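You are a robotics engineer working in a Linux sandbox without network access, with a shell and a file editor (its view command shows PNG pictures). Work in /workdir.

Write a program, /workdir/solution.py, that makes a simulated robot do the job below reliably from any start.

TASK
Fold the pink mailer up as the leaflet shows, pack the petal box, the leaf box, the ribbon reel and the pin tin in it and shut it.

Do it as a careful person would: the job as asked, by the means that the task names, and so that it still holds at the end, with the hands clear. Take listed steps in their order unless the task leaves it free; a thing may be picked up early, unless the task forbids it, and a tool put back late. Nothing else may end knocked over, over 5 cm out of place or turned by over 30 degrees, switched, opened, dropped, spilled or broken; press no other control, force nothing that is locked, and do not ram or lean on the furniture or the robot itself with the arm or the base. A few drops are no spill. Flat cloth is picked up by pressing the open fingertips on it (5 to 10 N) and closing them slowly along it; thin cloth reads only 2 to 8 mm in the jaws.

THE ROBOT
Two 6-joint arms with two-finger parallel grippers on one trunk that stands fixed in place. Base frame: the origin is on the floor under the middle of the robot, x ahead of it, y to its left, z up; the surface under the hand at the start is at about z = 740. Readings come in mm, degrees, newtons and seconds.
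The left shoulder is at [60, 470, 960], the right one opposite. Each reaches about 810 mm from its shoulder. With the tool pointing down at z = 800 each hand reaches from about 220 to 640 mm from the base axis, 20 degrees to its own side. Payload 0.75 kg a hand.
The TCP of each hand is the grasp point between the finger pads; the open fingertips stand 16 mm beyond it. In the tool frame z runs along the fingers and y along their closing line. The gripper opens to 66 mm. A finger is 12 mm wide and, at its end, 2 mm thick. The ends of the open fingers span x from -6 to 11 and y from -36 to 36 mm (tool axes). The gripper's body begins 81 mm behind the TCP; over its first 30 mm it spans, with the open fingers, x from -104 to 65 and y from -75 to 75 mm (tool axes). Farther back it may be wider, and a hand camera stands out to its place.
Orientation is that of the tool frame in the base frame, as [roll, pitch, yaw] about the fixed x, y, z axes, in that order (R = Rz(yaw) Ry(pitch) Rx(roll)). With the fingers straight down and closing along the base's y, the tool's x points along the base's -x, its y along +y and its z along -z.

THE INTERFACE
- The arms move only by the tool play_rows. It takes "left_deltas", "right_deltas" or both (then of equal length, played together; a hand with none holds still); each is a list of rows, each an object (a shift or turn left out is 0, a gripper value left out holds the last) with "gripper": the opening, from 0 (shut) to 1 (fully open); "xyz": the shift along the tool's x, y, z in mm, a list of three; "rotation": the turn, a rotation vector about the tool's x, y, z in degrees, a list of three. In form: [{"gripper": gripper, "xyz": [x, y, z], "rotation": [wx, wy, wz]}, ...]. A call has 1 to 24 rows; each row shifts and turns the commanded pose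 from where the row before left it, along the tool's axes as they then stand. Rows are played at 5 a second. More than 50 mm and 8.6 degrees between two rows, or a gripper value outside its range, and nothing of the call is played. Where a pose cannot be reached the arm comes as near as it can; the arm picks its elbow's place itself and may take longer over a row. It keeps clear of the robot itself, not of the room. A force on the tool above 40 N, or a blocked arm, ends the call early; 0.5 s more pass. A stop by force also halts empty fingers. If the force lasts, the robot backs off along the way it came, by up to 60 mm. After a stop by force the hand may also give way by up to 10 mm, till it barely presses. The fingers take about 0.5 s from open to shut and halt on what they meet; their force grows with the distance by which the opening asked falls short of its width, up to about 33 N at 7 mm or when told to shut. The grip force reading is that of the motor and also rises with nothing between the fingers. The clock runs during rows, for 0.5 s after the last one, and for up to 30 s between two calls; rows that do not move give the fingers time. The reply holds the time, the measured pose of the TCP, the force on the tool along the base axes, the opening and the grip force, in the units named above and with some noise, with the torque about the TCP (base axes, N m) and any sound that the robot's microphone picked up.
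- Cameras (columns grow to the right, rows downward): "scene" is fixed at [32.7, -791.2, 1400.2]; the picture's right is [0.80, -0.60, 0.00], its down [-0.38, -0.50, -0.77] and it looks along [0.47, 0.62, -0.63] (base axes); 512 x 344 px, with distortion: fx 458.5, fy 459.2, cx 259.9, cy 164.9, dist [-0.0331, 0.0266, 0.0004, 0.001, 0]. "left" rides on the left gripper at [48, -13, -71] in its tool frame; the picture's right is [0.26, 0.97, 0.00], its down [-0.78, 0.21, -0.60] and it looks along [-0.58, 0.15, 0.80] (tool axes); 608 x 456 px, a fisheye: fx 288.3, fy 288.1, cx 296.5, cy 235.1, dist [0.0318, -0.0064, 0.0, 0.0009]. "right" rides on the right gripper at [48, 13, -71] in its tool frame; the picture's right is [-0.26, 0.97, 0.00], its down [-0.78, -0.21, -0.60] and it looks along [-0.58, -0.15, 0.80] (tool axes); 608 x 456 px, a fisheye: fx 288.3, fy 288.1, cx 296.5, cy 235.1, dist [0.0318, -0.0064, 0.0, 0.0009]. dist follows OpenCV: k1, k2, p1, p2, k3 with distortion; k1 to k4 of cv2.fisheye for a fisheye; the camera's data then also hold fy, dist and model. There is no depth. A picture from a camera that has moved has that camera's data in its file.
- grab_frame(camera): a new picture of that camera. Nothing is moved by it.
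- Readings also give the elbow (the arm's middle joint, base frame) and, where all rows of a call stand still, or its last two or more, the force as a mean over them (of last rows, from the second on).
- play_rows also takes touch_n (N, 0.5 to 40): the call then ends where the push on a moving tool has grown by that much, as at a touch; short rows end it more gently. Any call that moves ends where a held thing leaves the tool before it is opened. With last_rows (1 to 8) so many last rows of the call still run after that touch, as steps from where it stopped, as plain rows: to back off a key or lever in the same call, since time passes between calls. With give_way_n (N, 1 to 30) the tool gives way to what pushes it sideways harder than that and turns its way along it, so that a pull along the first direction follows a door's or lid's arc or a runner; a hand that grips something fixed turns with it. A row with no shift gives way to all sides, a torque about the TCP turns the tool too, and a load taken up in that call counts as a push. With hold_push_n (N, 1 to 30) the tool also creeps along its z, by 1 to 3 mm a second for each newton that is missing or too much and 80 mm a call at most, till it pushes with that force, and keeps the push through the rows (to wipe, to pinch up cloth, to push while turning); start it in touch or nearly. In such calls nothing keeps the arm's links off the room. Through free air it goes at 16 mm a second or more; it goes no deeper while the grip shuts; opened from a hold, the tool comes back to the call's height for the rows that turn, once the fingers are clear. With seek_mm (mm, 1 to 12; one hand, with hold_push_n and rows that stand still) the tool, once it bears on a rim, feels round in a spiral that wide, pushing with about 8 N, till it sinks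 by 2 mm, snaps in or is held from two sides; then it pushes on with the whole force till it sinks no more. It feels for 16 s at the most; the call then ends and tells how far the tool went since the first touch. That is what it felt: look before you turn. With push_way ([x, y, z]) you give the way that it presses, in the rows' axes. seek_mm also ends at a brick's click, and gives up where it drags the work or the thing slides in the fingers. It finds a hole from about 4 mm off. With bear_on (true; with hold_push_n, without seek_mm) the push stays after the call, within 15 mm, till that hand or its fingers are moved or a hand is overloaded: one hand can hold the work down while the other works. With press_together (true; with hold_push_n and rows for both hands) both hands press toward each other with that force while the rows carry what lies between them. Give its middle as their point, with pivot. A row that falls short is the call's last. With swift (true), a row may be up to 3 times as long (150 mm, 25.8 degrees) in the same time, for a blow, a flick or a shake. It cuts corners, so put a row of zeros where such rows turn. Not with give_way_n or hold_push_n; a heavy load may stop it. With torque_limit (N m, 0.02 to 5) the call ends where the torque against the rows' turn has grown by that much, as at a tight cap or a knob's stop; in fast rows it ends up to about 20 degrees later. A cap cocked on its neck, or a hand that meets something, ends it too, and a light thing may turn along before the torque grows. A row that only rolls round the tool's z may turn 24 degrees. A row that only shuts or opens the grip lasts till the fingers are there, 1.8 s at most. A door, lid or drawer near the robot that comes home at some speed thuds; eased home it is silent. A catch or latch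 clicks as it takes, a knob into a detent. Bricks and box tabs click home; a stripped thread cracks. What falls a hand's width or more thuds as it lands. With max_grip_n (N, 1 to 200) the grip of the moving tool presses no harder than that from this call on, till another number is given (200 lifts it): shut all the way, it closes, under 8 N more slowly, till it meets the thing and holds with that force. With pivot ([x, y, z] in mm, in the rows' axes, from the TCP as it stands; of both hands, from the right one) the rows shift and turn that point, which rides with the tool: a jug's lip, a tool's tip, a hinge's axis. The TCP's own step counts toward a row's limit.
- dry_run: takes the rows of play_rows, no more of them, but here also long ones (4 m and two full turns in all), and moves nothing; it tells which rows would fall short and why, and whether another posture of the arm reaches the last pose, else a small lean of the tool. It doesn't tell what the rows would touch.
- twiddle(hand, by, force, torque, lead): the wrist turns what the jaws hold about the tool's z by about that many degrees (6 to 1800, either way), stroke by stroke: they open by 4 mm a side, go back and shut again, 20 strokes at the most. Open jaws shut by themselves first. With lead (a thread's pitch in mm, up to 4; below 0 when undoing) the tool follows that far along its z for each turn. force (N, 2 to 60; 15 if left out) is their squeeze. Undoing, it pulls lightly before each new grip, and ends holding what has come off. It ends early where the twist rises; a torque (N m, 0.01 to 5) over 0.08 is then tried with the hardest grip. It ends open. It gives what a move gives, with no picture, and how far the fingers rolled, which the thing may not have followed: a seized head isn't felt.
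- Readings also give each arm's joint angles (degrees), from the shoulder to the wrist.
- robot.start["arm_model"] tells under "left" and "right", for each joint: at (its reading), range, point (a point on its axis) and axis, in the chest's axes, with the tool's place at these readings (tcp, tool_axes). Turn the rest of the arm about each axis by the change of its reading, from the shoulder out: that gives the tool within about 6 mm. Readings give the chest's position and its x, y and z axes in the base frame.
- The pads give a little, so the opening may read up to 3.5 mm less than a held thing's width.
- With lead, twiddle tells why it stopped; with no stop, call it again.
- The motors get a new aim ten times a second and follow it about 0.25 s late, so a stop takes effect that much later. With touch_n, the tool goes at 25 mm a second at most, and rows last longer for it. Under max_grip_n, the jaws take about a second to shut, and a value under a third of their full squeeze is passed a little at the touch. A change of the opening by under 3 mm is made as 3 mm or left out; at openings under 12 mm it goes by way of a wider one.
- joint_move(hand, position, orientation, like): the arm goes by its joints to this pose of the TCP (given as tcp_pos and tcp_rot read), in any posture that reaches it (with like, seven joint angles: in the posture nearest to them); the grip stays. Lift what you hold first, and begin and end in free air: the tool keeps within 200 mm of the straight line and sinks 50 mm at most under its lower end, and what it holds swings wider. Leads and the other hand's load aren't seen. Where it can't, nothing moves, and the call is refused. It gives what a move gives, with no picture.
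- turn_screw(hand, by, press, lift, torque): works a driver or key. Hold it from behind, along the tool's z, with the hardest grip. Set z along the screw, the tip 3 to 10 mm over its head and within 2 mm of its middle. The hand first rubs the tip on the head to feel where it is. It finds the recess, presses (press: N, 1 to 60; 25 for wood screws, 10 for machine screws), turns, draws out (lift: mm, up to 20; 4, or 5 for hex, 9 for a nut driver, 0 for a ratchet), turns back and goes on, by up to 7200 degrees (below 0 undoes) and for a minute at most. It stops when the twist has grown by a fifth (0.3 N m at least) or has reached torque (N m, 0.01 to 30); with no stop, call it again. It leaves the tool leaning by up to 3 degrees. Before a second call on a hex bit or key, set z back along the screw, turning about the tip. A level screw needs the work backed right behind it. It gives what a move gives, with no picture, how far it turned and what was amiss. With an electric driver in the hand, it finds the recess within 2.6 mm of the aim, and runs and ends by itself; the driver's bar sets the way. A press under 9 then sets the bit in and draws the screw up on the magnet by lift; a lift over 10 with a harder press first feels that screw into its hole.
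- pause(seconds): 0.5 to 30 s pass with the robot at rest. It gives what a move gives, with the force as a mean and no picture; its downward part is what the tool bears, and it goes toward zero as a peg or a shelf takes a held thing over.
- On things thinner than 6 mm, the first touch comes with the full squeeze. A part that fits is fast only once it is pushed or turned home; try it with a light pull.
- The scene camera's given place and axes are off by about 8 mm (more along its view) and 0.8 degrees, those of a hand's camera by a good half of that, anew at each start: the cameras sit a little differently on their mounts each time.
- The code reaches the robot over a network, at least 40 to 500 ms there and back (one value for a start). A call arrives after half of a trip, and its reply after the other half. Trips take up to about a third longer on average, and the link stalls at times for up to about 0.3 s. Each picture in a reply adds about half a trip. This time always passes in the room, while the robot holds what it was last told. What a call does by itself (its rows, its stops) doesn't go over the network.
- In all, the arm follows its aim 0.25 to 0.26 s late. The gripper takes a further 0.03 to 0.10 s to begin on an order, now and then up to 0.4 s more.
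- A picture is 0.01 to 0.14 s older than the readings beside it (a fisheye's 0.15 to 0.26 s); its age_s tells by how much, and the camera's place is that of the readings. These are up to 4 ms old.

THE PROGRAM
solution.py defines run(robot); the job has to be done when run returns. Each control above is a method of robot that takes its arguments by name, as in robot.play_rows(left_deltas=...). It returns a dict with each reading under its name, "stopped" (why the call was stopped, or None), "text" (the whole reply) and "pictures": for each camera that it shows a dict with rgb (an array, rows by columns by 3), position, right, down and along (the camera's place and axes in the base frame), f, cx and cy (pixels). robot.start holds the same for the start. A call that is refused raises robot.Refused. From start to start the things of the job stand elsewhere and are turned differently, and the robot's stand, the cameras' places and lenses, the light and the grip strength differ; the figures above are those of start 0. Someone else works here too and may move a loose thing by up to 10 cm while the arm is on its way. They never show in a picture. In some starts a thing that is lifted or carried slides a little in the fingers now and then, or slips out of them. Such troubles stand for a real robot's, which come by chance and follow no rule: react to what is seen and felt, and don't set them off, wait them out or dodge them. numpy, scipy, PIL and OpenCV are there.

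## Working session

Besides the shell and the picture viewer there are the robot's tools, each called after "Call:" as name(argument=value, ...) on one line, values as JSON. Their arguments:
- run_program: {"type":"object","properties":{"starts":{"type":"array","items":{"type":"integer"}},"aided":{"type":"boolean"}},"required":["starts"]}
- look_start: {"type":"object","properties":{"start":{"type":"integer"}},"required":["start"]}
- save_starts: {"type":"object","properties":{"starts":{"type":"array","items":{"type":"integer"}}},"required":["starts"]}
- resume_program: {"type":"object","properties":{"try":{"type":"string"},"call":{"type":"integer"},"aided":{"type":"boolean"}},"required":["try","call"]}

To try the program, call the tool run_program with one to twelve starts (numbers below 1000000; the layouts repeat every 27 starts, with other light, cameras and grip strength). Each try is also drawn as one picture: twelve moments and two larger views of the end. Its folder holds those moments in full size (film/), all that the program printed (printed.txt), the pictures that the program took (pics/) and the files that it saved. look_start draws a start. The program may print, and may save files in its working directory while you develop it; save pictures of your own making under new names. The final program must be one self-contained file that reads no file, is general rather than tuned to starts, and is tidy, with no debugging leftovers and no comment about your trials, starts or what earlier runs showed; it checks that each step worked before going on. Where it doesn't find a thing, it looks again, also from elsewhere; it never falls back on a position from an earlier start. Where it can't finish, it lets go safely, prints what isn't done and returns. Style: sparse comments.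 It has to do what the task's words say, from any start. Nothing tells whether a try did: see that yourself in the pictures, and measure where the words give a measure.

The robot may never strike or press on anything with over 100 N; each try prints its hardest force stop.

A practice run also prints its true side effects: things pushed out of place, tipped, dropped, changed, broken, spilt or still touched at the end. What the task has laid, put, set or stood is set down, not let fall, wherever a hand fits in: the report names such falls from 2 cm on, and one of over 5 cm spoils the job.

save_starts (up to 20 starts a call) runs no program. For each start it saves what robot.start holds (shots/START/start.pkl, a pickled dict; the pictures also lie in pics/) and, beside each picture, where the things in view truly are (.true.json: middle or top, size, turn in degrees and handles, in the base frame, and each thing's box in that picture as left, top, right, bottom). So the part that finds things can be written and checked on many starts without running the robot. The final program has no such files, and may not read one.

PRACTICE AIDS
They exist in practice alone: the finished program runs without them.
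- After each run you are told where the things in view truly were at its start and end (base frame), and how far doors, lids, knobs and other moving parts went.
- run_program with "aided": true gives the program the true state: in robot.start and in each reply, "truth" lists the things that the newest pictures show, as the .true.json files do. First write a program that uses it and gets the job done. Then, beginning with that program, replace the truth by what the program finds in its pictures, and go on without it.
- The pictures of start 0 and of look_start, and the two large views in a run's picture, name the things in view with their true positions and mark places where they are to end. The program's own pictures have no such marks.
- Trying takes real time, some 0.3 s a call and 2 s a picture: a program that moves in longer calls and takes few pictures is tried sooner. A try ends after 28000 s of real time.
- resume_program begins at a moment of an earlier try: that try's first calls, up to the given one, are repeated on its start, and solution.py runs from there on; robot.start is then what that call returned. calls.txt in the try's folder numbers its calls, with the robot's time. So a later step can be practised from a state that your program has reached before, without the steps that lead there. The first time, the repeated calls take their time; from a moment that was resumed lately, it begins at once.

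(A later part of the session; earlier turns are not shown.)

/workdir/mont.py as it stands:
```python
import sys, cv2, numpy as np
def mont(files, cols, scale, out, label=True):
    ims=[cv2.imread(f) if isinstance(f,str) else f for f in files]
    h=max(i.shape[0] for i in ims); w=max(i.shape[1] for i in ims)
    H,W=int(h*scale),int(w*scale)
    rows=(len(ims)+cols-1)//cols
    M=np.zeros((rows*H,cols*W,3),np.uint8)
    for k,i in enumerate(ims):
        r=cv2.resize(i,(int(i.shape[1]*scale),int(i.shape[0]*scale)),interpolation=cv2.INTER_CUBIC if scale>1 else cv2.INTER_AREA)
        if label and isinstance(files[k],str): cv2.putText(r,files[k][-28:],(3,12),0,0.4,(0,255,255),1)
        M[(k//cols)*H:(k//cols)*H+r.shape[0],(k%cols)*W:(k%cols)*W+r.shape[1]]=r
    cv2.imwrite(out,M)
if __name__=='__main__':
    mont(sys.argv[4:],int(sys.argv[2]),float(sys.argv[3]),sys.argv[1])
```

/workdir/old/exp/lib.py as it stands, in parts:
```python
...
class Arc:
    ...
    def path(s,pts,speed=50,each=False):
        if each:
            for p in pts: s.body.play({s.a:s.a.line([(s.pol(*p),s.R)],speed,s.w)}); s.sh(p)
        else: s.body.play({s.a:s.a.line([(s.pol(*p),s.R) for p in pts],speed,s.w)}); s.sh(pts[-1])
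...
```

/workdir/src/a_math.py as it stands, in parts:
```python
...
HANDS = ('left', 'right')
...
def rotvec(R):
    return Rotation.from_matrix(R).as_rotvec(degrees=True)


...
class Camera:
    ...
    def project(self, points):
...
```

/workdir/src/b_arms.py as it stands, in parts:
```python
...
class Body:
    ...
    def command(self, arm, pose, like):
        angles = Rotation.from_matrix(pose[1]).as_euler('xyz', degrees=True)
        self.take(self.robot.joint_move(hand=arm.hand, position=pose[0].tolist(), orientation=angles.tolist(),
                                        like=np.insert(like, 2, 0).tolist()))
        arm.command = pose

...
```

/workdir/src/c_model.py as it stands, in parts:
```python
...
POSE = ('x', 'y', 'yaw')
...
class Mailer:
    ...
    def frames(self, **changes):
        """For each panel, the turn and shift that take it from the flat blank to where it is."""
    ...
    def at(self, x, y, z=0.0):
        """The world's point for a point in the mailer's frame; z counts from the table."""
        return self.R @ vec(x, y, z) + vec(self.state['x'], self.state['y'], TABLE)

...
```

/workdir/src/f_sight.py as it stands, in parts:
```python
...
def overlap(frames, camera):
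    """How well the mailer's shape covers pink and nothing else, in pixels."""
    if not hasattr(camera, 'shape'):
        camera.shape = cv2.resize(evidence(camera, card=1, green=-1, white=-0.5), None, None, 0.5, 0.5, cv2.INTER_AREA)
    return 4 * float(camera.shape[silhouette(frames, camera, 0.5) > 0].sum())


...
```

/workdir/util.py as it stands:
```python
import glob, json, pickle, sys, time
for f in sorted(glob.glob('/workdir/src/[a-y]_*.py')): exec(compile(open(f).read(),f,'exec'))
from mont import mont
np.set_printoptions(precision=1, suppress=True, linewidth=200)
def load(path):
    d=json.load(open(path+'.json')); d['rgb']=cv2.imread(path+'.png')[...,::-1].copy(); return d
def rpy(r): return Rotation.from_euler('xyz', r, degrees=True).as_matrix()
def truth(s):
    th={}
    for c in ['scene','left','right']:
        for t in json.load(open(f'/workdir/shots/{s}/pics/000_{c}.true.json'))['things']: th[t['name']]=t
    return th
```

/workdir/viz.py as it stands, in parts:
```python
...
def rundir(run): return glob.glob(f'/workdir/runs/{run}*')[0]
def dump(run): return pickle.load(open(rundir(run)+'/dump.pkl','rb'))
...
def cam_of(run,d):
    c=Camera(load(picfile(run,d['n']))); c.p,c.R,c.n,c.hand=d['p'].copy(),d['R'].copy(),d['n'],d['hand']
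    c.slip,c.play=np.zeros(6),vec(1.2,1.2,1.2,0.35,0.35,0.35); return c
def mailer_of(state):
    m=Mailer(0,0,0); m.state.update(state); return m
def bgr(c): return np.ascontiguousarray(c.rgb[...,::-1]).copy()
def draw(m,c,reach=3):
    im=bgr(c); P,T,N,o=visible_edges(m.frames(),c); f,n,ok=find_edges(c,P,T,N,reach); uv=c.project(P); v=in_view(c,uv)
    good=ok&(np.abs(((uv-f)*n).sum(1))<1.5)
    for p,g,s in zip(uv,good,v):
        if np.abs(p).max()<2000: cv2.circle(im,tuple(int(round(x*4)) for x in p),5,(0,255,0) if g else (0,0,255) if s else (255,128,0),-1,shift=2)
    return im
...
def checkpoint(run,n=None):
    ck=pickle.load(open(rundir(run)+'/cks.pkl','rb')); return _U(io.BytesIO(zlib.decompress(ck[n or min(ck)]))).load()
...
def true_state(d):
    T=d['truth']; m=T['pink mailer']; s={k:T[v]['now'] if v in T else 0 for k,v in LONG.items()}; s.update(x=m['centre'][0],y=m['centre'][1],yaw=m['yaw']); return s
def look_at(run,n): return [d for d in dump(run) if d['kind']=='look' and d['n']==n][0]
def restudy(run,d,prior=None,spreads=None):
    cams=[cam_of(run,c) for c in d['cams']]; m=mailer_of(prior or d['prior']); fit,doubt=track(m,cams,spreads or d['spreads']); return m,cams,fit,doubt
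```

```bash
cd /workdir && cat viz.py && cat t1.py && ls runs/055_start23/pics | tail -8
```

```text
from util import *
def rundir(run): return glob.glob(f'/workdir/runs/{run}*')[0]
def dump(run): return pickle.load(open(rundir(run)+'/dump.pkl','rb'))
def picfile(run,n):
    calls=[int(l.split()[0]) for l in open(rundir(run)+'/calls.txt') if 'grab_frame' in l]
    files=sorted(glob.glob(rundir(run)+'/pics/*.png'),key=lambda f:int(f.split('/')[-1].split('_')[0]))
    return files[calls.index(n)-len(calls)][:-4]
def cam_of(run,d):
    c=Camera(load(picfile(run,d['n']))); c.p,c.R,c.n,c.hand=d['p'].copy(),d['R'].copy(),d['n'],d['hand']
    c.slip,c.play=np.zeros(6),vec(1.2,1.2,1.2,0.35,0.35,0.35); return c
def mailer_of(state):
    m=Mailer(0,0,0); m.state.update(state); return m
def bgr(c): return np.ascontiguousarray(c.rgb[...,::-1]).copy()
def draw(m,c,reach=3):
    im=bgr(c); P,T,N,o=visible_edges(m.frames(),c); f,n,ok=find_edges(c,P,T,N,reach); uv=c.project(P); v=in_view(c,uv)
    good=ok&(np.abs(((uv-f)*n).sum(1))<1.5)
    for p,g,s in zip(uv,good,v):
        if np.abs(p).max()<2000: cv2.circle(im,tuple(int(round(x*4)) for x in p),5,(0,255,0) if g else (0,0,255) if s else (255,128,0),-1,shift=2)
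    return im
def classes(c):
    prepare(c); im=np.full(c.rgb.shape,128,np.uint8)
    for k,col in dict(green=(0,140,0),card=(200,150,255),red=(0,0,255),yellow=(0,255,255),blue=(255,0,0),dark=(0,0,0),white=(255,255,255)).items(): im[c.colours[k]]=col
    return im
import zlib, io
class _U(pickle.Unpickler):
    def find_class(s, mod, name): return globals()[name] if mod=='devmod' else super().find_class(mod,name)
def checkpoint(run,n=None):
    ck=pickle.load(open(rundir(run)+'/cks.pkl','rb')); return _U(io.BytesIO(zlib.decompress(ck[n or min(ck)]))).load()
LONG={'front':'front wall','back':'back wall','lid':'lid','flap':'tuck flap'}
for _s in HANDS:
    for _k,_v in {'front ear':'front ear','back ear':'back ear','outer':'outer wall','top':'wall top','inner':'inner wall','wing':'lid wing'}.items(): LONG[_s+' '+_k]=_s+' '+_v
def true_state(d):
    T=d['truth']; m=T['pink mailer']; s={k:T[v]['now'] if v in T else 0 for k,v in LONG.items()}; s.update(x=m['centre'][0],y=m['centre'][1],yaw=m['yaw']); return s
def look_at(run,n): return [d for d in dump(run) if d['kind']=='look' and d['n']==n][0]
def restudy(run,d,prior=None,spreads=None):
    cams=[cam_of(run,c) for c in d['cams']]; m=mailer_of(prior or d['prior']); fit,doubt=track(m,cams,spreads or d['spreads']); return m,cams,fit,doubt
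from viz import *
import sys
run=sys.argv[1]; errs=[]
for d in dump(run):
    if d['kind']!='look' or len(d['cams'])>1: continue
    T=true_state(d); prior,spreads=dict(d['prior']),dict(d['spreads']); n=0
    if spreads['x']>30: continue
    for h in HANDS:
        if T[h+' outer']>85 or d['prior'][h+' top']>50 and 'start3' not in run:
            n+=1
            for k,v in {'outer':89.5,'top':81,'inner':98,'front ear':89.5,'back ear':89.5}.items(): prior[h+' '+k]=v; spreads[h+' '+k]=0
    if n==2: prior['front']=89.5; spreads['front']=0; prior['back']=88.5 if prior['lid']<0 else 91; prior['lid']+=d['prior']['back']-prior['back']
    m,c,fit,doubt=restudy(run,d,prior,spreads)
    print(d['n'],d['cams'][0]['hand'][0],'%.2f>%.2f'%(d['result'][0],fit),m.place-[T[k] for k in POSE],*['%s %.0f(%.0f)'%(k,m.state[k],T[k]) for k in CREASES if abs(m.state[k]-T[k])>4 and d['truth'].get(LONG[k],{}).get('n')==d['n'] and doubt.get(k,0)<2.5],end='; ')
262_right.json
262_right.png
273_right.json
273_right.png
295_right.json
295_right.png
297_right.json
297_right.png
```

```bash
cd /workdir && cat util.py | head -30; cat > /tmp/a.py <<'E'
import sys; sys.path.insert(0,'/workdir')
from viz import *
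ims=[]
for run,n in (('055_start23',254),('055_start3',341),('055_start13',324)):
    d=look_at(run,n); c=cam_of(run,d['cams'][0]); m=mailer_of(d['result'][2])
    m2,cs,fit,doubt=restudy(run,d)
    ims+= [bgr(c),draw(m2,cs[0])]
cv2.imwrite('/workdir/v/a.png',np.vstack([np.hstack(ims[i:i+2]) for i in (0,2,4)]))
E
python3 /tmp/a.py
```

```text
import glob, json, pickle, sys, time
for f in sorted(glob.glob('/workdir/src/[a-y]_*.py')): exec(compile(open(f).read(),f,'exec'))
from mont import mont
np.set_printoptions(precision=1, suppress=True, linewidth=200)
def load(path):
    d=json.load(open(path+'.json')); d['rgb']=cv2.imread(path+'.png')[...,::-1].copy(); return d
def rpy(r): return Rotation.from_euler('xyz', r, degrees=True).as_matrix()
def truth(s):
    th={}
    for c in ['scene','left','right']:
        for t in json.load(open(f'/workdir/shots/{s}/pics/000_{c}.true.json'))['things']: th[t['name']]=t
    return th
```

View /workdir/v/a.png

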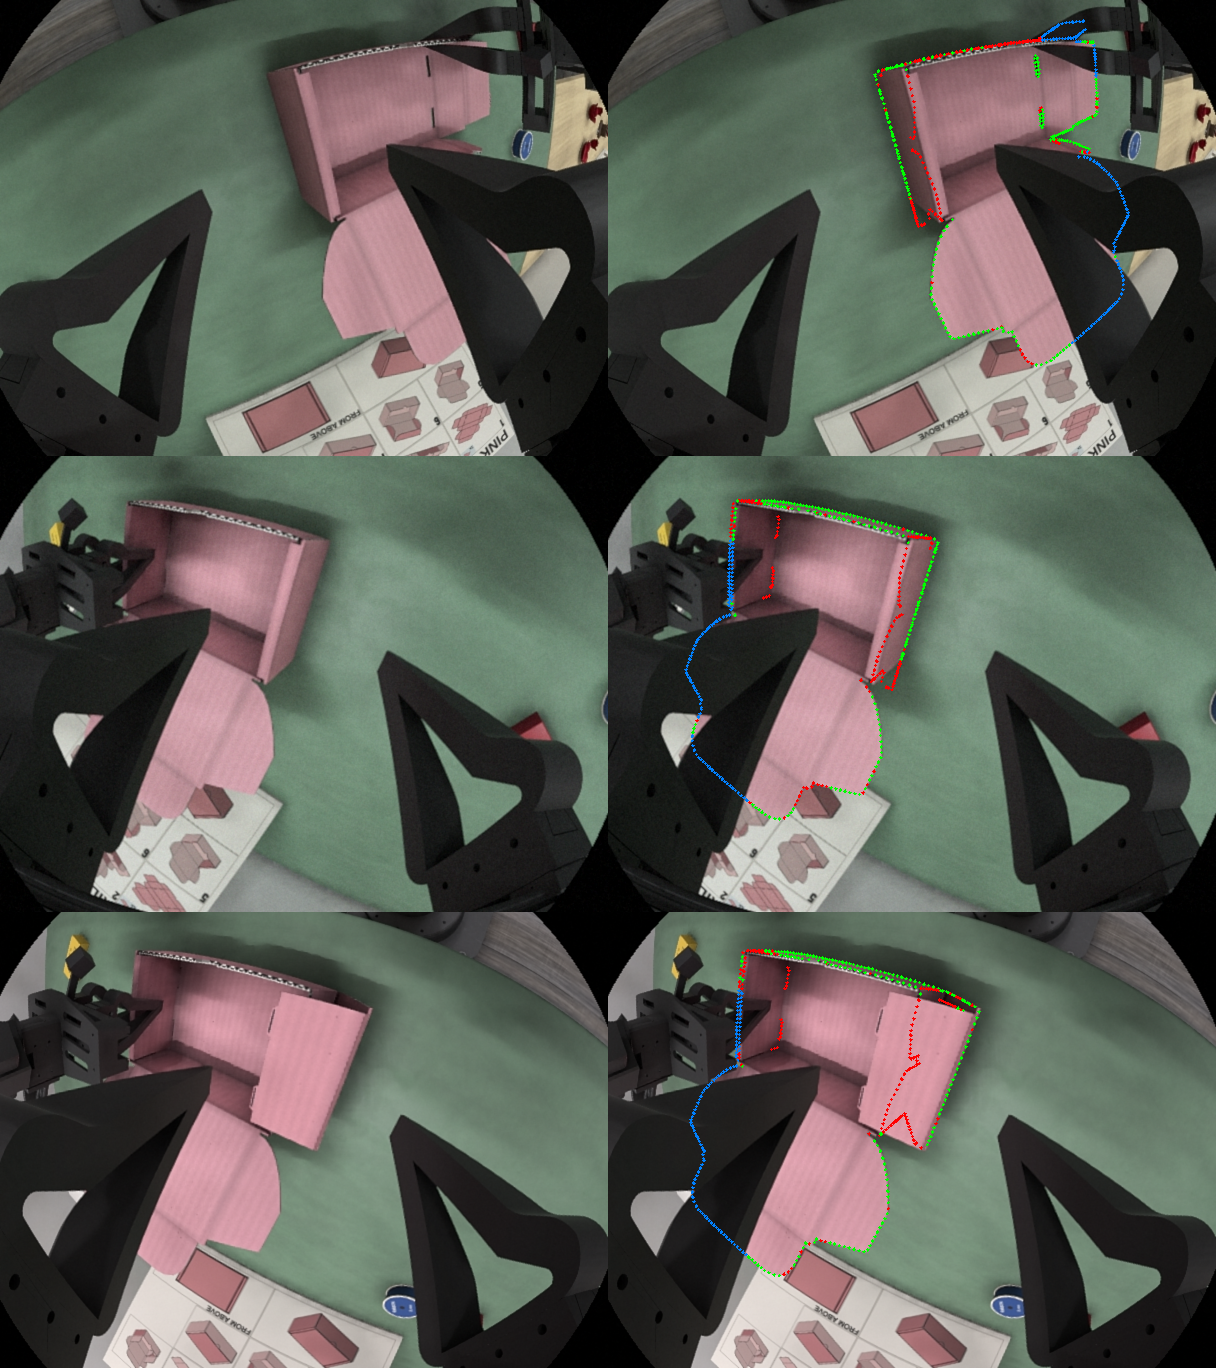

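```bash
cd /workdir && cat tr.py; python3 tr.py 055_start13 302 324 Lo Lt Li Lfe Lbe; echo; python3 tr.py 055_start13 239 260 Ro Rt Ri Rfe Rbe; grep -n "stopped" runs/055_start*/printed.txt | cut -c1-140
```

```text
import sys,glob,re
run,a,b=sys.argv[1],int(sys.argv[2]),int(sys.argv[3]); keys=sys.argv[4:]
for l in open(glob.glob(f'/workdir/runs/{run}*/trace.txt')[0]):
    n=int(l[1:l.index(']')])
    if a<=n<=b:
        h,t=l.rstrip().split('|'); t=t.split()
        t=[x for x in t if '=' not in x or not keys or x.split('=')[0] in keys]
        h=re.sub(r'\[\s+','[',h); h=re.sub(r'(\d)\.\s',r'\1 ',h); h=re.sub(r'\.\]',']',h)
        print(re.sub(' +',' ',h+'| '+' '.join(t)))
[302] travel>swing:1199 l p[-220.8 1.6 45.5] e[2.5 1.6 4.1] F[0 1 3] w0.0 | M361,3,741 -91 t0
[303] roll>approach:1213 l p[-215.5 2 7.4] e[2.8 2 3 ] F[-2 -3 3] w0.0 | M361,3,741 -91 t0
[304] approach>settle:446 l p[-217.5 -0.9 4.8] e[0.8 -0.9 0.4] F[1 1 2] w0.0 | M361,3,741 -91 t0
[305] attempt>roll:1934 r p[83.7 -1.4 22.8] e[0.8 0.2 -0.6] F[3 -4 4] w8.2 | M361,3,741 -91 t0
[306] attempt>roll:1935 r p[83 -2.3 45.6] e[0.1 -0.6 -2.8] F[-7 5 -2] w8.2 | M360,5,769 -91 t3
[307] attempt>roll:1936 l p[-181.7 5.2 25.1] e[-3.4 5.2 1.7] F[-1 4 -4] w0.0 | M364,-1,768 -91 t3 Lo=8 Lt=5 Li=4
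[308] attempt>roll:1937 r p[84.9 -1.5 22.8] e[2 0.1 -0.6] F[6 -3 6] w8.2 | M361,2,743 -91 t1 Lo=18 Lt=8 Li=7
[309] attempt>roll:1938 r p[84.6 -1.5 22.7] e[1.7 0.2 -0.7] F[7 -4 16] w8.2 | M361,2,742 -91 t0 Lo=19 Lt=9 Li=8
[310] roll>go:1929 l p[-108.1 2.6 97.4] e[4 2.6 7.1] F[-3 -2 -1] w0.0 | M361,3,742 -91 t0 Lfe=102 Lbe=102 Lo=74 Lt=8 Li=7
[311] roll>go:1929 l p[-82.9 1.4 89.4] e[4.8 1.4 8.7] F[-5 -4 4] w20.4 | M361,3,742 -91 t0 Lfe=102 Lbe=102 Lo=91 Lt=12 Li=10
[312] roll>go:1929 l p[-65.8 3.6 47.8] e[1.5 3.6 6.4] F[-8 -5 2] w47.9 | M361,3,741 -91 t0 Lfe=108 Lbe=108 Lo=91 Lt=89 Li=11
[313] roll>go:1929 l p[-77.4 7.1 31.9] e[-0.1 7.1 10.5] F[3 3 2] w24.8 | M361,2,741 -91 t0 Lfe=96 Lbe=95 Lo=91 Lt=96 Li=49
[314] roll>go:1929 l p[-82.4 7.2 31 ] e[1.8 7.2 9.6] F[5 5 -1] w16.0 | M361,2,741 -91 t0 Lfe=91 Lbe=91 Lo=89 Lt=91 Li=71
[315] roll>seat:1953 l p[-82.7 7.2 31.1] e[1.5 7.2 9.7] F[2 2 2] w15.3 | M361,2,741 -91 t0 Lfe=90 Lbe=90 Lo=89 Lt=88 Li=76
[316] roll>seat:1957 l p[-82.1 7.3 30.5] e[2.1 7.3 10.1] F[-12 -7 10] w17.0 | M361,2,742 -91 t0 Lfe=95 Lbe=94 Lo=91 Lt=82 Li=83
[317] roll>seat:1957 l p[-84.3 14.7 32.9] e[-0.1 14.7 12.5] F[-21 -9 12] w10.9 | M367,0,743 -92 t1 Lfe=90 Lbe=90 Lo=90 Lt=71 Li=110
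[318] roll>seat:1957 l p[-81.1 24 36.9] e[3.1 24 16.5] F[-27 -7 11] w11.6 | M377,-3,745 -92 t2 Lfe=90 Lbe=90 Lo=90 Lt=71 Li=109
[319] roll>seat:1958 l p[-82.7 11 30.3] e[1.5 11 8.9] F[8 7 5] w8.2 | M367,-1,741 -90 t0 Lfe=90 Lbe=90 Lo=90 Lt=61 Li=119
[320] seat>let_go:1227 l p[-83.4 9.5 30.5] e[0.8 9.5 9.1] F[4 4 -2] w8.2 | M365,0,741 -90 t0 Lfe=90 Lbe=90 Lo=90 Lt=61 Li=119
[321] seat>let_go:1229 l p[-83.2 10.1 30.5] e[1 10.1 9.1] F[2 2 0] w30.3 | M365,0,741 -90 t0 Lfe=90 Lbe=90 Lo=88 Lt=61 Li=95
[322] seat>let_go:1231 l p[-84.7 5.3 85.5] e[-0.5 5.3 4.1] F[0 -0 -4] w30.3 | M365,0,741 -90 t0 Lfe=89 Lbe=89 Lo=52 Lt=50 Li=68
[323] look>swing:1199 l p[-127.8 -25.9 140.9] e[1.5 2.2 5.9] F[5 4 -2] w66.0 | M365,0,741 -90 t0 Lt=50 Li=68

[239] travel>swing:1199 r p[223.1 0.6 39.7] e[-0.2 0.6 -1.7] F[-1 2 3] w0.0 | M357,5,742 -92 t0
[240] roll>approach:1213 r p[218.6 0.2 3.5] e[0.3 0.2 -0.9] F[2 -3 3] w0.0 | M357,5,742 -92 t0
[241] attempt>roll:1934 l p[-54.9 -53 21.1] e[-2.4 0.1 -0.9] F[-1 -2 2] w1.7 | M360,6,742 -90 t1
[242] attempt>roll:1935 l p[-53.5 -52.8 45.1] e[-1 0.2 -1.9] F[6 2 -3] w1.7 | M360,4,761 -89 t11
[243] attempt>roll:1936 r p[184 4.5 20.9] e[5.7 4.5 -2.5] F[2 4 -5] w0.0 | M362,8,760 -89 t11 Rfe=102 Rbe=90 Ro=6 Rt=5 Ri=4
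[244] attempt>roll:1937 l p[-56.1 -52 20.6] e[-3.5 1 -1.4] F[-6 -3 7] w1.7 | M362,7,742 -89 t0 Rfe=102 Rbe=90 Ro=17 Rt=9 Ri=8
[245] attempt>roll:1938 l p[-55.9 -52.2 20.3] e[-3.4 0.9 -1.7] F[-3 -3 14] w2.0 | M361,7,742 -89 t0 Rfe=102 Rbe=90 Ro=17 Rt=9 Ri=8
[246] roll>go:1929 r p[110.7 -1.2 90.6] e[-1.4 -1.2 0.3] F[6 -4 1] w0.0 | M361,7,742 -90 t0 Rfe=102 Rbe=90 Ro=71 Rt=8 Ri=6
[247] roll>go:1929 r p[85.5 -1.6 81 ] e[-2.3 -1.6 0.3] F[6 -4 3] w19.7 | M361,7,742 -90 t0 Rfe=102 Rbe=94 Ro=91 Rt=10 Ri=8
[248] roll>go:1929 r p[64.6 -1.1 41.9] e[-2.7 -1.1 0.5] F[8 -4 4] w47.6 | M361,7,742 -90 t0 Rfe=103 Rbe=95 Ro=91 Rt=88 Ri=22
[249] roll>go:1929 r p[74.3 1.5 25.2] e[-3 1.5 3.8] F[-7 4 1] w25.8 | M361,7,741 -90 t0 Rfe=94 Rbe=92 Ro=90 Rt=93 Ri=59
[252] roll>go:1929 r p[83.7 -0.6 25.3] e[-0.5 -0.6 3.9] F[2 -4 -0] w11.2 | M360,5,742 -91 t0 Rfe=90 Rbe=90 Ro=90 Rt=70 Ri=107
[253] roll>seat:1953 r p[84.1 0 25 ] e[-0.1 0 3.6] F[0 0 5] w8.2 | M361,5,741 -91 t0 Rfe=90 Rbe=90 Ro=90 Rt=74 Ri=106
[254] roll>seat:1957 r p[84.5 0.2 24.3] e[0.3 0.2 3.9] F[14 -7 12] w10.2 | M361,5,741 -91 t0 Rfe=90 Rbe=90 Ro=90 Rt=81 Ri=99
[255] roll>seat:1958 r p[84.4 0.2 23.5] e[0.2 0.2 2.1] F[-5 2 8] w8.5 | M361,5,741 -91 t0 Rfe=90 Rbe=90 Ro=90 Rt=81 Ri=100
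[256] seat>let_go:1227 r p[84.5 0.2 23.5] e[0.3 0.2 2.1] F[-5 4 -1] w8.5 | M361,5,742 -91 t0 Rfe=90 Rbe=90 Ro=90 Rt=81 Ri=100
[257] seat>let_go:1229 r p[83.4 0.8 23.5] e[-0.8 0.8 2.1] F[-5 3 -3] w30.3 | M361,5,741 -91 t0 Rfe=90 Rbe=90 Ro=90 Rt=80 Ri=99
[258] seat>let_go:1231 r p[84.8 -0.3 79.2] e[0.6 -0.3 -2.2] F[1 -0 -4] w30.3 | M361,5,741 -91 t0 Rfe=90 Rbe=90 Ro=90 Rt=80 Ri=99
[259] look>swing:1199 r p[130.5 -18.6 135.5] e[-0.4 0.8 0.5] F[-6 4 -1] w66.0 | M361,5,742 -91 t0 Rfe=90 Ro=90 Rt=80
runs/055_start13/printed.txt:30:     [250] {'stopped': 'stopped in row 4 (right hand): the held thing left the tool; the commanded pose is n
runs/055_start6/printed.txt:44:     [343] {'stopped': 'stopped in row 4 (left hand): the held thing left the tool; the commanded pose is now
```

```bash
cd /workdir && python3 tr.py 055_start13 180 302 X | grep " l p" | cut -c1-100; sed -n 248,254p runs/055_start13/calls.txt | cut -c1-400
```

```text
[192] raise_back>let_go:1227 l p[-44.9 -10 5.4] e[0.1 2 3.4] F[0 -2 6] w0.0 | M397,52,741 -161 t0
[193] raise_back>let_go:1231 l p[-40.9 -11.9 68 ] e[4.1 0.1 -4 ] F[-0 0 -3] w0.0 | M397,52,741 -161 
[194] park>swing:1199 l p[-20.1 -331.9 212.4] e[-0.7 0.7 2.4] F[-3 4 1] w0.0 | M397,52,741 -161 t0
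[199] travel>swing:1199 l p[-83.8 -56.3 76.4] e[-0.7 -0.7 1.4] F[6 -7 0] w35.0 | M397,52,741 -161 t0
[200] hold_front>approach:1213 l p[-75.9 -55 61.2] e[-1.2 0.5 2.2] F[-5 6 -2] w35.0 | M397,52,741 -1
[201] approach>settle:446 l p[-74 -55.9 58.2] e[0.8 -0.3 -0.9] F[-7 9 -2] w35.0 | M397,52,741 -161 t
[202] steady>hold_front:1832 l p[-55.7 -56 21.8] e[-0.7 -0.5 -0.2] F[-5 4 0] w35.0 | M397,52,741 -16
[203] steady>hold_front:1833 l p[-54.4 -55.7 22 ] e[0.6 -0.2 -0 ] F[1 -2 1] w1.7 | M396,54,742 -161 
[204] steady>hold_front:1837 l p[84.1 -36.4 37.8] e[0.9 -1 -2.2] F[-3 5 -4] w1.7 | M359,5,750 -90 t8
[205] hold_front>settle:446 l p[-55.7 -55.7 39.6] e[-0.7 -0.2 -0.4] F[5 3 -3] w1.7 | M360,5,751 -90 
[206] steady>hold_front:1840 l p[-57.4 -55.8 21.4] e[-2.4 -0.3 -0.6] F[-0 -2 4] w1.7 | M360,6,742 -9
[207] steady>hold_front:1841 l p[-57.8 -55.6 21 ] e[-2.8 -0.1 -1 ] F[3 -1 15] w1.7 | M360,6,742 -90 
[241] attempt>roll:1934 l p[-54.9 -53 21.1] e[-2.4 0.1 -0.9] F[-1 -2 2] w1.7 | M360,6,742 -90 t1
[242] attempt>roll:1935 l p[-53.5 -52.8 45.1] e[-1 0.2 -1.9] F[6 2 -3] w1.7 | M360,4,761 -89 t11
[244] attempt>roll:1937 l p[-56.1 -52 20.6] e[-3.5 1 -1.4] F[-6 -3 7] w1.7 | M362,7,742 -89 t0
[245] attempt>roll:1938 l p[-55.9 -52.2 20.3] e[-3.4 0.9 -1.7] F[-3 -3 14] w2.0 | M361,7,742 -89 t0
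[274] hold_side>let_go:1227 l p[-52.9 -54.6 21.2] e[0.4 -0 -0.8] F[-2 -0 -2] w1.7 | M360,4,742 -90 t
[275] hold_side>let_go:1229 l p[-51.7 -53.3 21.9] e[1.7 1.2 -0.1] F[-1 1 -1] w29.9 | M360,4,742 -90 
[276] hold_side>let_go:1231 l p[-77.8 -52.5 81.2] e[3.7 2.8 6.2] F[4 4 -3] w29.9 | M360,4,741 -90 t0
[277] look>swing:1199 l p[-127 -25.4 142.8] e[2.4 2.8 7.8] F[-0 -1 -3] w66.0 | M360,4,741 -90 t0
[279] travel>swing:1199 l p[-145.6 85.9 119.3] e[2.9 1.6 9 ] F[-3 -4 1] w0.0 | M360,4,741 -90 t0
[280] travel>swing:1199 l p[-147.5 86.5 65.3] e[1 2.2 5 ] F[1 -0 2] w0.0 | M360,4,741 -90 t0
[281] fold_ear>approach:1213 l p[-116.2 85.6 26.5] e[2.9 1.2 4.1] F[-4 -5 3] w0.0 | M360,4,741 -90 t
[282] approach>settle:446 l p[-116.6 85 23.3] e[2.4 0.6 0.9] F[1 -1 1] w0.0 | M360,4,741 -90 t0
[283] approach>settle:446 l p[-120.7 83.5 20.1] e[-1.6 -0.8 -2.4] F[3 5 -5] w0.0 | M360,4,741 -90 t0
[284] approach>settle:446 l p[-120.3 84.2 21.2] e[-1.3 -0.2 -1.3] F[-1 0 -4] w0.0 | M360,4,741 -90 t
[286] attempt>fold_ear:1895 l p[-44.8 47.7 23.1] e[2.6 6.8 10.1] F[-8 -7 3] w0.0 | M361,3,741 -91 t0
[288] attempt>fold_ear:1897 l p[-61.4 22.6 18.7] e[3.6 2.7 5.7] F[6 5 -4] w0.0 | M361,3,741 -91 t0
[289] attempt>fold_ear:1898 l p[-61.6 21.4 77.7] e[3.4 1.6 4.7] F[-0 1 -4] w0.0 | M361,3,741 -91 t0
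[290] look>swing:1199 l p[-127.5 -23.9 141.5] e[2.2 2.9 6.5] F[4 3 -3] w66.0 | M361,3,741 -91 t0
[292] travel>swing:1199 l p[-147.8 -81.1 64.1] e[1.9 2.2 3.8] F[1 0 2] w0.0 | M361,3,741 -91 t0
[293] fold_ear>approach:1213 l p[-117.3 -81.2 26.2] e[2.8 2.1 3.7] F[-3 -3 3] w0.0 | M361,3,741 -91 
[294] approach>settle:446 l p[-119.3 -83.5 23.1] e[0.9 -0.2 0.7] F[0 1 2] w0.0 | M361,3,741 -91 t0
[296] attempt>fold_ear:1895 l p[-39.4 -45.5 21.9] e[8 -4.7 8.9] F[-9 -4 2] w0.0 | M361,3,741 -91 t0
[298] attempt>fold_ear:1897 l p[-62.4 -17.7 17.7] e[2.6 2.2 4.7] F[5 6 -3] w0.0 | M361,3,741 -91 t0
[299] attempt>fold_ear:1898 l p[-63.3 -18 77.6] e[1.7 1.9 4.6] F[1 0 -4] w0.0 | M361,3,741 -91 t0
[300] look>swing:1199 l p[-127.9 -25.9 141.4] e[1.4 2.6 6.4] F[5 4 -1] w66.0 | M361,3,741 -91 t0
[302] travel>swing:1199 l p[-220.8 1.6 45.5] e[2.5 1.6 4.1] F[0 1 3] w0.0 | M361,3,741 -91 t0
248 527.0 s play_rows
249 528.9 s play_rows
250 531.0 s play_rows
251 531.9 s joint_move
252 532.7 s play_rows
253 534.4 s play_rows
254 536.7 s play_rows
```

```bash
cd /workdir && python3 tr.py 055_start6 325 400 X | cut -c1-100 | grep -E "swing|settle|hold|seat|go:|let_go"
```

```text
[330] look>swing:1199 l p[-129.6 -26.9 135.7] e[0 0.2 0.7] F[5 5 -1] w65.8 | M360,5,741 -90 t0
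[332] travel>swing:1199 l p[-225.5 0.7 40.3] e[-2.2 0.7 -1.1] F[1 2 2] w0.0 | M360,5,741 -90 t0
[339] roll>go:1929 l p[-109.9 -0.2 94 ] e[2.2 -0.2 3.8] F[-5 -4 1] w0.0 | M363,4,742 -90 t0
[340] roll>go:1929 l p[-85.6 -0.9 83.4] e[2.2 -0.9 2.6] F[-5 -3 3] w20.2 | M363,4,741 -90 t0
[341] roll>go:1929 l p[-64.9 -1.4 43.3] e[2.4 -1.4 1.9] F[-7 -5 4] w47.5 | M363,4,741 -90 t0
[342] roll>go:1929 l p[-75.8 0 24.9] e[1.5 0 3.5] F[8 5 -0] w24.4 | M363,4,741 -90 t0
[345] roll>go:1929 l p[-82.6 -0.2 25.6] e[1.6 -0.2 4.2] F[1 0 -1] w10.9 | M363,4,741 -90 t0
[346] roll>seat:1953 l p[-83.3 0.1 25.6] e[0.9 0.1 4.2] F[4 3 5] w8.2 | M363,4,741 -90 t0
[347] roll>seat:1957 l p[-83.7 0.8 24.8] e[0.5 0.8 4.4] F[-13 -8 14] w10.3 | M363,3,741 -90 t0
[348] roll>seat:1958 l p[-83.3 0.8 24.2] e[0.9 0.8 2.8] F[5 2 6] w8.2 | M363,3,741 -90 t0
[349] seat>let_go:1227 l p[-83.3 0.7 24.1] e[0.9 0.7 2.7] F[3 2 -0] w8.2 | M363,3,741 -90 t0
[350] seat>let_go:1229 l p[-83.3 0.7 24.2] e[0.9 0.7 2.8] F[-1 -1 -0] w30.3 | M363,4,741 -90 t0
[351] seat>let_go:1231 l p[-84.5 -0 79.2] e[-0.3 -0 -2.2] F[0 0 -4] w30.3 | M363,4,741 -90 t0
[352] look>swing:1199 l p[-128.5 -24.7 135.1] e[1.4 0.8 0.1] F[5 5 -1] w66.0 | M363,4,741 -90 t0
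[354] travel>swing:1199 l p[-81.3 -0 100.5] e[0.7 -0 -0.5] F[-6 -5 1] w0.0 | M363,4,741 -90 t0
[356] approach>settle:446 l p[-82.4 0.9 63 ] e[-0.4 0.9 -1 ] F[-4 -3 2] w0.0 | M363,4,741 -90 t0
[357] seat>press:1219 l p[-82.7 0 56.9] e[-0.7 0 1.9] F[-1 -1 12] w0.0 | M363,4,741 -90 t0
[358] seat>press:1220 l p[-83.4 0.1 56.9] e[-1.4 0.1 1.9] F[2 0 26] w0.0 | M363,4,741 -90 t0
[359] seat>let_go:1227 l p[-82.8 0.1 57 ] e[-0.8 0.1 2 ] F[-5 -4 8] w0.0 | M363,4,741 -90 t0
[360] seat>let_go:1231 l p[-82.7 1.1 93.1] e[-0.7 1.1 -1.9] F[0 -0 -4] w0.0 | M363,4,741 -90 t0
[361] park>swing:1199 l p[-369.5 -60.6 211.2] e[1.1 -0.3 1.2] F[3 5 1] w0.0 | M363,4,741 -90 t0
[362] build_sides>let_go:1227 r p[82.1 -2.8 23 ] e[-0.9 -0.3 -0.4] F[2 0 -2] w8.2 | M361,7,742 -91 t
[363] build_sides>let_go:1229 r p[79.8 -2.8 24.3] e[-3.2 -0.3 0.9] F[2 -2 -2] w30.3 | M361,8,741 -90
[364] build_sides>let_go:1231 r p[79.3 -1.2 92 ] e[-3.7 1.3 8.6] F[0 -0 -4] w30.3 | M361,8,741 -90 t
[365] look>swing:1199 r p[125 -22.3 145 ] e[-5.2 1.3 10 ] F[-5 4 -1] w66.0 | M361,8,741 -90 t0
[367] park>swing:1199 r p[374 -52.1 214.7] e[-0.9 1.4 4.7] F[-2 4 0] w66.0 | M361,8,741 -90 t0
[368] travel>swing:1199 l p[-377.9 131.5 94.9] e[0.8 -0.7 -0.1] F[0 -7 1] w65.8 | M361,8,741 -90 t0
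[373] pick>settle:446 l p[-377.9 129.8 24 ] e[-0.2 -0.5 -1 ] F[1 -0 -4] w65.8 | M361,8,741 -90 t0
[382] set_down>settle:446 l p[-29 4.1 16.7] e[0 1.1 -0.1] F[-6 -5 3] w46.9 | M361,8,741 -90 t0
[390] look>swing:1199 l p[-129.3 -28.2 135.3] e[0.2 -0.8 0.3] F[2 3 -2] w66.0 | M361,8,741 -90 t0
[392] park>swing:1199 l p[-365.6 -60 210.3] e[-0.4 0.7 0.3] F[2 4 1] w66.0 | M361,8,741 -90 t0
[393] travel>swing:1199 r p[330.1 -10.5 98 ] e[-4.1 1.1 3 ] F[-1 1 2] w66.0 | M361,8,741 -90 t0
[396] hover>settle:446 r p[334 -14.3 34.8] e[-1.2 0.3 -0.2] F[-1 1 2] w66.0 | M361,8,741 -90 t0
[397] hover>settle:446 r p[335.3 -14.5 34.3] e[0 0.1 -0.7] F[0 -4 1] w66.0 | M361,8,741 -90 t0
[400] pick>settle:446 r p[334.5 -14.8 24.2] e[-0 -0.2 -0.8] F[2 -1 2] w66.0 | M361,8,741 -90 t0
```

```bash
cd /workdir && cat > /tmp/a.py <<'E'
import sys; sys.path.insert(0,'/workdir')
from viz import *
for run,n in (('055_start13',238),('055_start13',267),('055_start6',None)):
    ck=pickle.load(open(rundir(run)+'/cks.pkl','rb')); 
    if n is None: print(sorted(ck)); n=[k for k in sorted(ck) if k<343][-1]
    _,_,b,_=checkpoint(run,n); a=b.holder
    print(run,n,a.hand,(a.command[0]-a.reading[0])@b.mailer.R, rotvec(a.command[1]@a.reading[1].T), a.force, a.push)
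E
python3 /tmp/a.py; grep -n "stopped" runs/055_start13/printed.txt; grep -rn "both arms\|measured one" exp/*.py old/* 2>/dev/null | head
```

```text
055_start13 238 left [ -7.9  -2.4 -10.5] [1.4 0.8 0.1] [-0.5  0.  15.3] [  0.   0. -12.]
055_start13 267 left [-3.4 -6.  -8.3] [ 1.   0.7 -0.6] [-0.8  2.7  8.7] [  0.   0. -12.]
[45, 61, 80, 99, 124, 145, 160, 176, 197, 230, 255, 265, 275, 302, 322, 331, 366, 391, 422, 446, 475, 499, 517, 526, 589, 601, 613, 626, 637, 648]
055_start6 331 right [ 3.5 -4.6 -6.9] [-0.9  0.6  0.2] [-1.   0.  15.8] [  0.   0. -12.]
30:     [250] {'stopped': 'stopped in row 4 (right hand): the held thing left the tool; the commanded pose is now the measured one', 'stopped in row 4 (right hand)': 'the held thing left the tool; the commanded pos
old/src1/b_arms.py:217:                # A stop sets both arms' commands to where they are, which is known only roughly.
```

```bash
cd /workdir && cat > /tmp/a.py <<'E'
import sys; sys.path.insert(0,'/workdir')
from viz import *
run,n='055_start6',589
d=look_at(run,n); m2,cs,fit,doubt=restudy(run,d); c=cs[0]
p=dict(d['prior']); p.update(lid=91.5,flap=88); s=dict(d['spreads']); s.update(lid=0,flap=0,back=0)
m3,cs3,fit3,_=restudy(run,d,p,s); print(fit,fit3,m2.place,m3.place)
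for lid in (70,75,80,83,86,89,91.5):
    p.update(lid=lid); m,cc,f,_=restudy(run,d,p,s); print(lid,round(f,2),overlap(m.frames(),cc[0]),m.place)
uv=c.project(m2.at(0,0,30)).astype(int); cut=lambda im:cv2.resize(im[max(0,uv[1]-110):uv[1]+110,uv[0]-110:uv[0]+110],None,None,2.2,2.2)
cv2.imwrite('/workdir/v/a.png',np.hstack([cut(bgr(c)),cut(draw(m2,c)),cut(draw(m3,cs3[0]))]))
E
python3 /tmp/a.py
```

```text
0.7335907335907336 0.6771653543307087 [ 353.     9.4 -103.8] [ 353.     9.4 -103.9]
70 0.47 24514.5 [ 353.1    9.3 -103.8]
75 0.52 24836.0 [ 353.2    9.3 -103.8]
80 0.59 25338.5 [ 353.1    9.3 -103.8]
83 0.58 25629.5 [ 353.1    9.3 -103.8]
86 0.64 25866.5 [ 352.9    9.3 -103.9]
89 0.6 25880.5 [ 353.     9.4 -103.9]
91.5 0.68 25873.5 [ 353.     9.4 -103.9]
```

View /workdir/v/a.png

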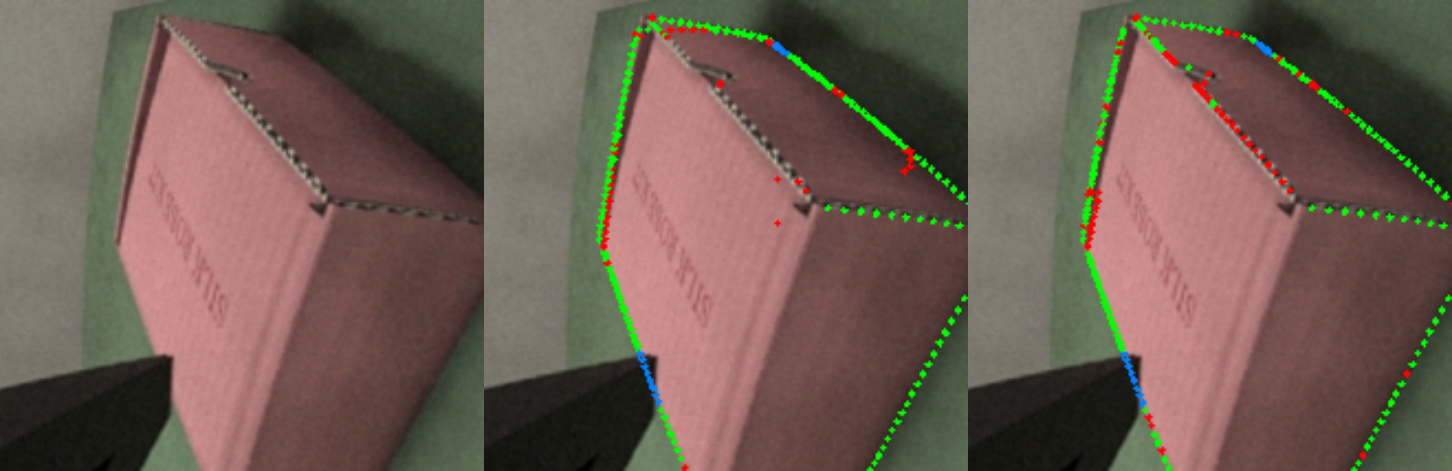

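```bash
cd /workdir && cat > /tmp/a.py <<'E'
import sys; sys.path.insert(0,'/workdir')
from viz import *
for run in ('055_start6','054_start6','054_start17','054_start20'):
  for d in dump(run):
    if d['kind']=='look' and true_state(d)['lid']>90 and len(d['cams'])==1:
        p=dict(d['prior']); s=dict(d['spreads'])
        for h in HANDS:
            for k,v in {'outer':89.5,'top':81,'inner':98,'front ear':89.5,'back ear':89.5}.items(): p[h+' '+k]=v; s[h+' '+k]=0
        p.update(front=89.5,back=91,lid=88,flap=88); s.update(front=0,back=1,lid=20,flap=0); p.update({k:d['result'][2][k] for k in POSE})
        m,cs,fit,doubt=restudy(run,d,p,s); o=[overlap(m.frames(lid=l),cs[0]) for l in (75,80,83,86,89,91.5)]
        print(run,d['n'],round(fit,2),round(m.state['lid'],1),np.round(np.array(o)-o[-1]))
E
python3 /tmp/a.py
```

```text
055_start6 589 0.61 86.7 [-1013.  -504.  -229.    -5.     0.     0.]
055_start6 601 0.65 86.3 [-996. -504. -220.  -15.    0.    0.]
055_start6 613 0.6 86.7 [-944. -420. -214.  -21.    0.    0.]
055_start6 626 0.64 86.9 [-952. -432. -218.  -26.    0.    0.]
055_start6 637 0.67 86.4 [-927. -440. -223.   -2.    0.    0.]
055_start6 648 0.6 86.7 [-953. -428. -219.    2.    0.    0.]
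054_start6 581 0.71 82.4 [-488.  -70.   12.    0.    0.    0.]
054_start6 587 0.66 82.2 [-449. -100.    4.    0.    0.    0.]
054_start6 617 0.61 82.2 [-470.  -68.    2.    0.    0.    0.]
054_start6 623 0.69 82.3 [-410.  -51.    0.    0.    0.    0.]
054_start6 656 0.7 82.8 [-449.  -86.    5.    0.    0.    0.]
054_start6 662 0.69 82.9 [-468.  -42.    8.    0.    0.    0.]
054_start6 702 0.68 82.8 [-472.  -73.    8.    0.    0.    0.]
054_start17 620 0.67 83.8 [-437.  -87.    8.    0.    0.    0.]
054_start17 626 0.67 83.9 [-422.  -84.   10.    0.    0.    0.]
054_start17 664 0.66 82.5 [-384.  -80.    2.    4.    0.    0.]
054_start17 671 0.65 83.4 [-401.  -52.    8.    0.    0.    0.]
054_start17 706 0.69 82.7 [-410.  -74.   11.    3.    0.    0.]
054_start17 712 0.61 82.0 [-382.  -57.    4.    3.    0.    0.]
054_start17 754 0.66 81.6 [-386.  -56.    2.    0.    0.    0.]
054_start20 565 0.67 84.4 [-536. -109.    2.    0.    0.    0.]
054_start20 571 0.65 84.2 [-494.  -83.   26.    0.    0.    0.]
054_start20 589 0.69 83.2 [-426.  -83.    8.   17.   19.    0.]
054_start20 592 0.51 84.4 [-926. -187.   14.   50.   33.    0.]
054_start20 592 0.48 84.2 [-862. -125.   82.  130.  113.    0.]
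```

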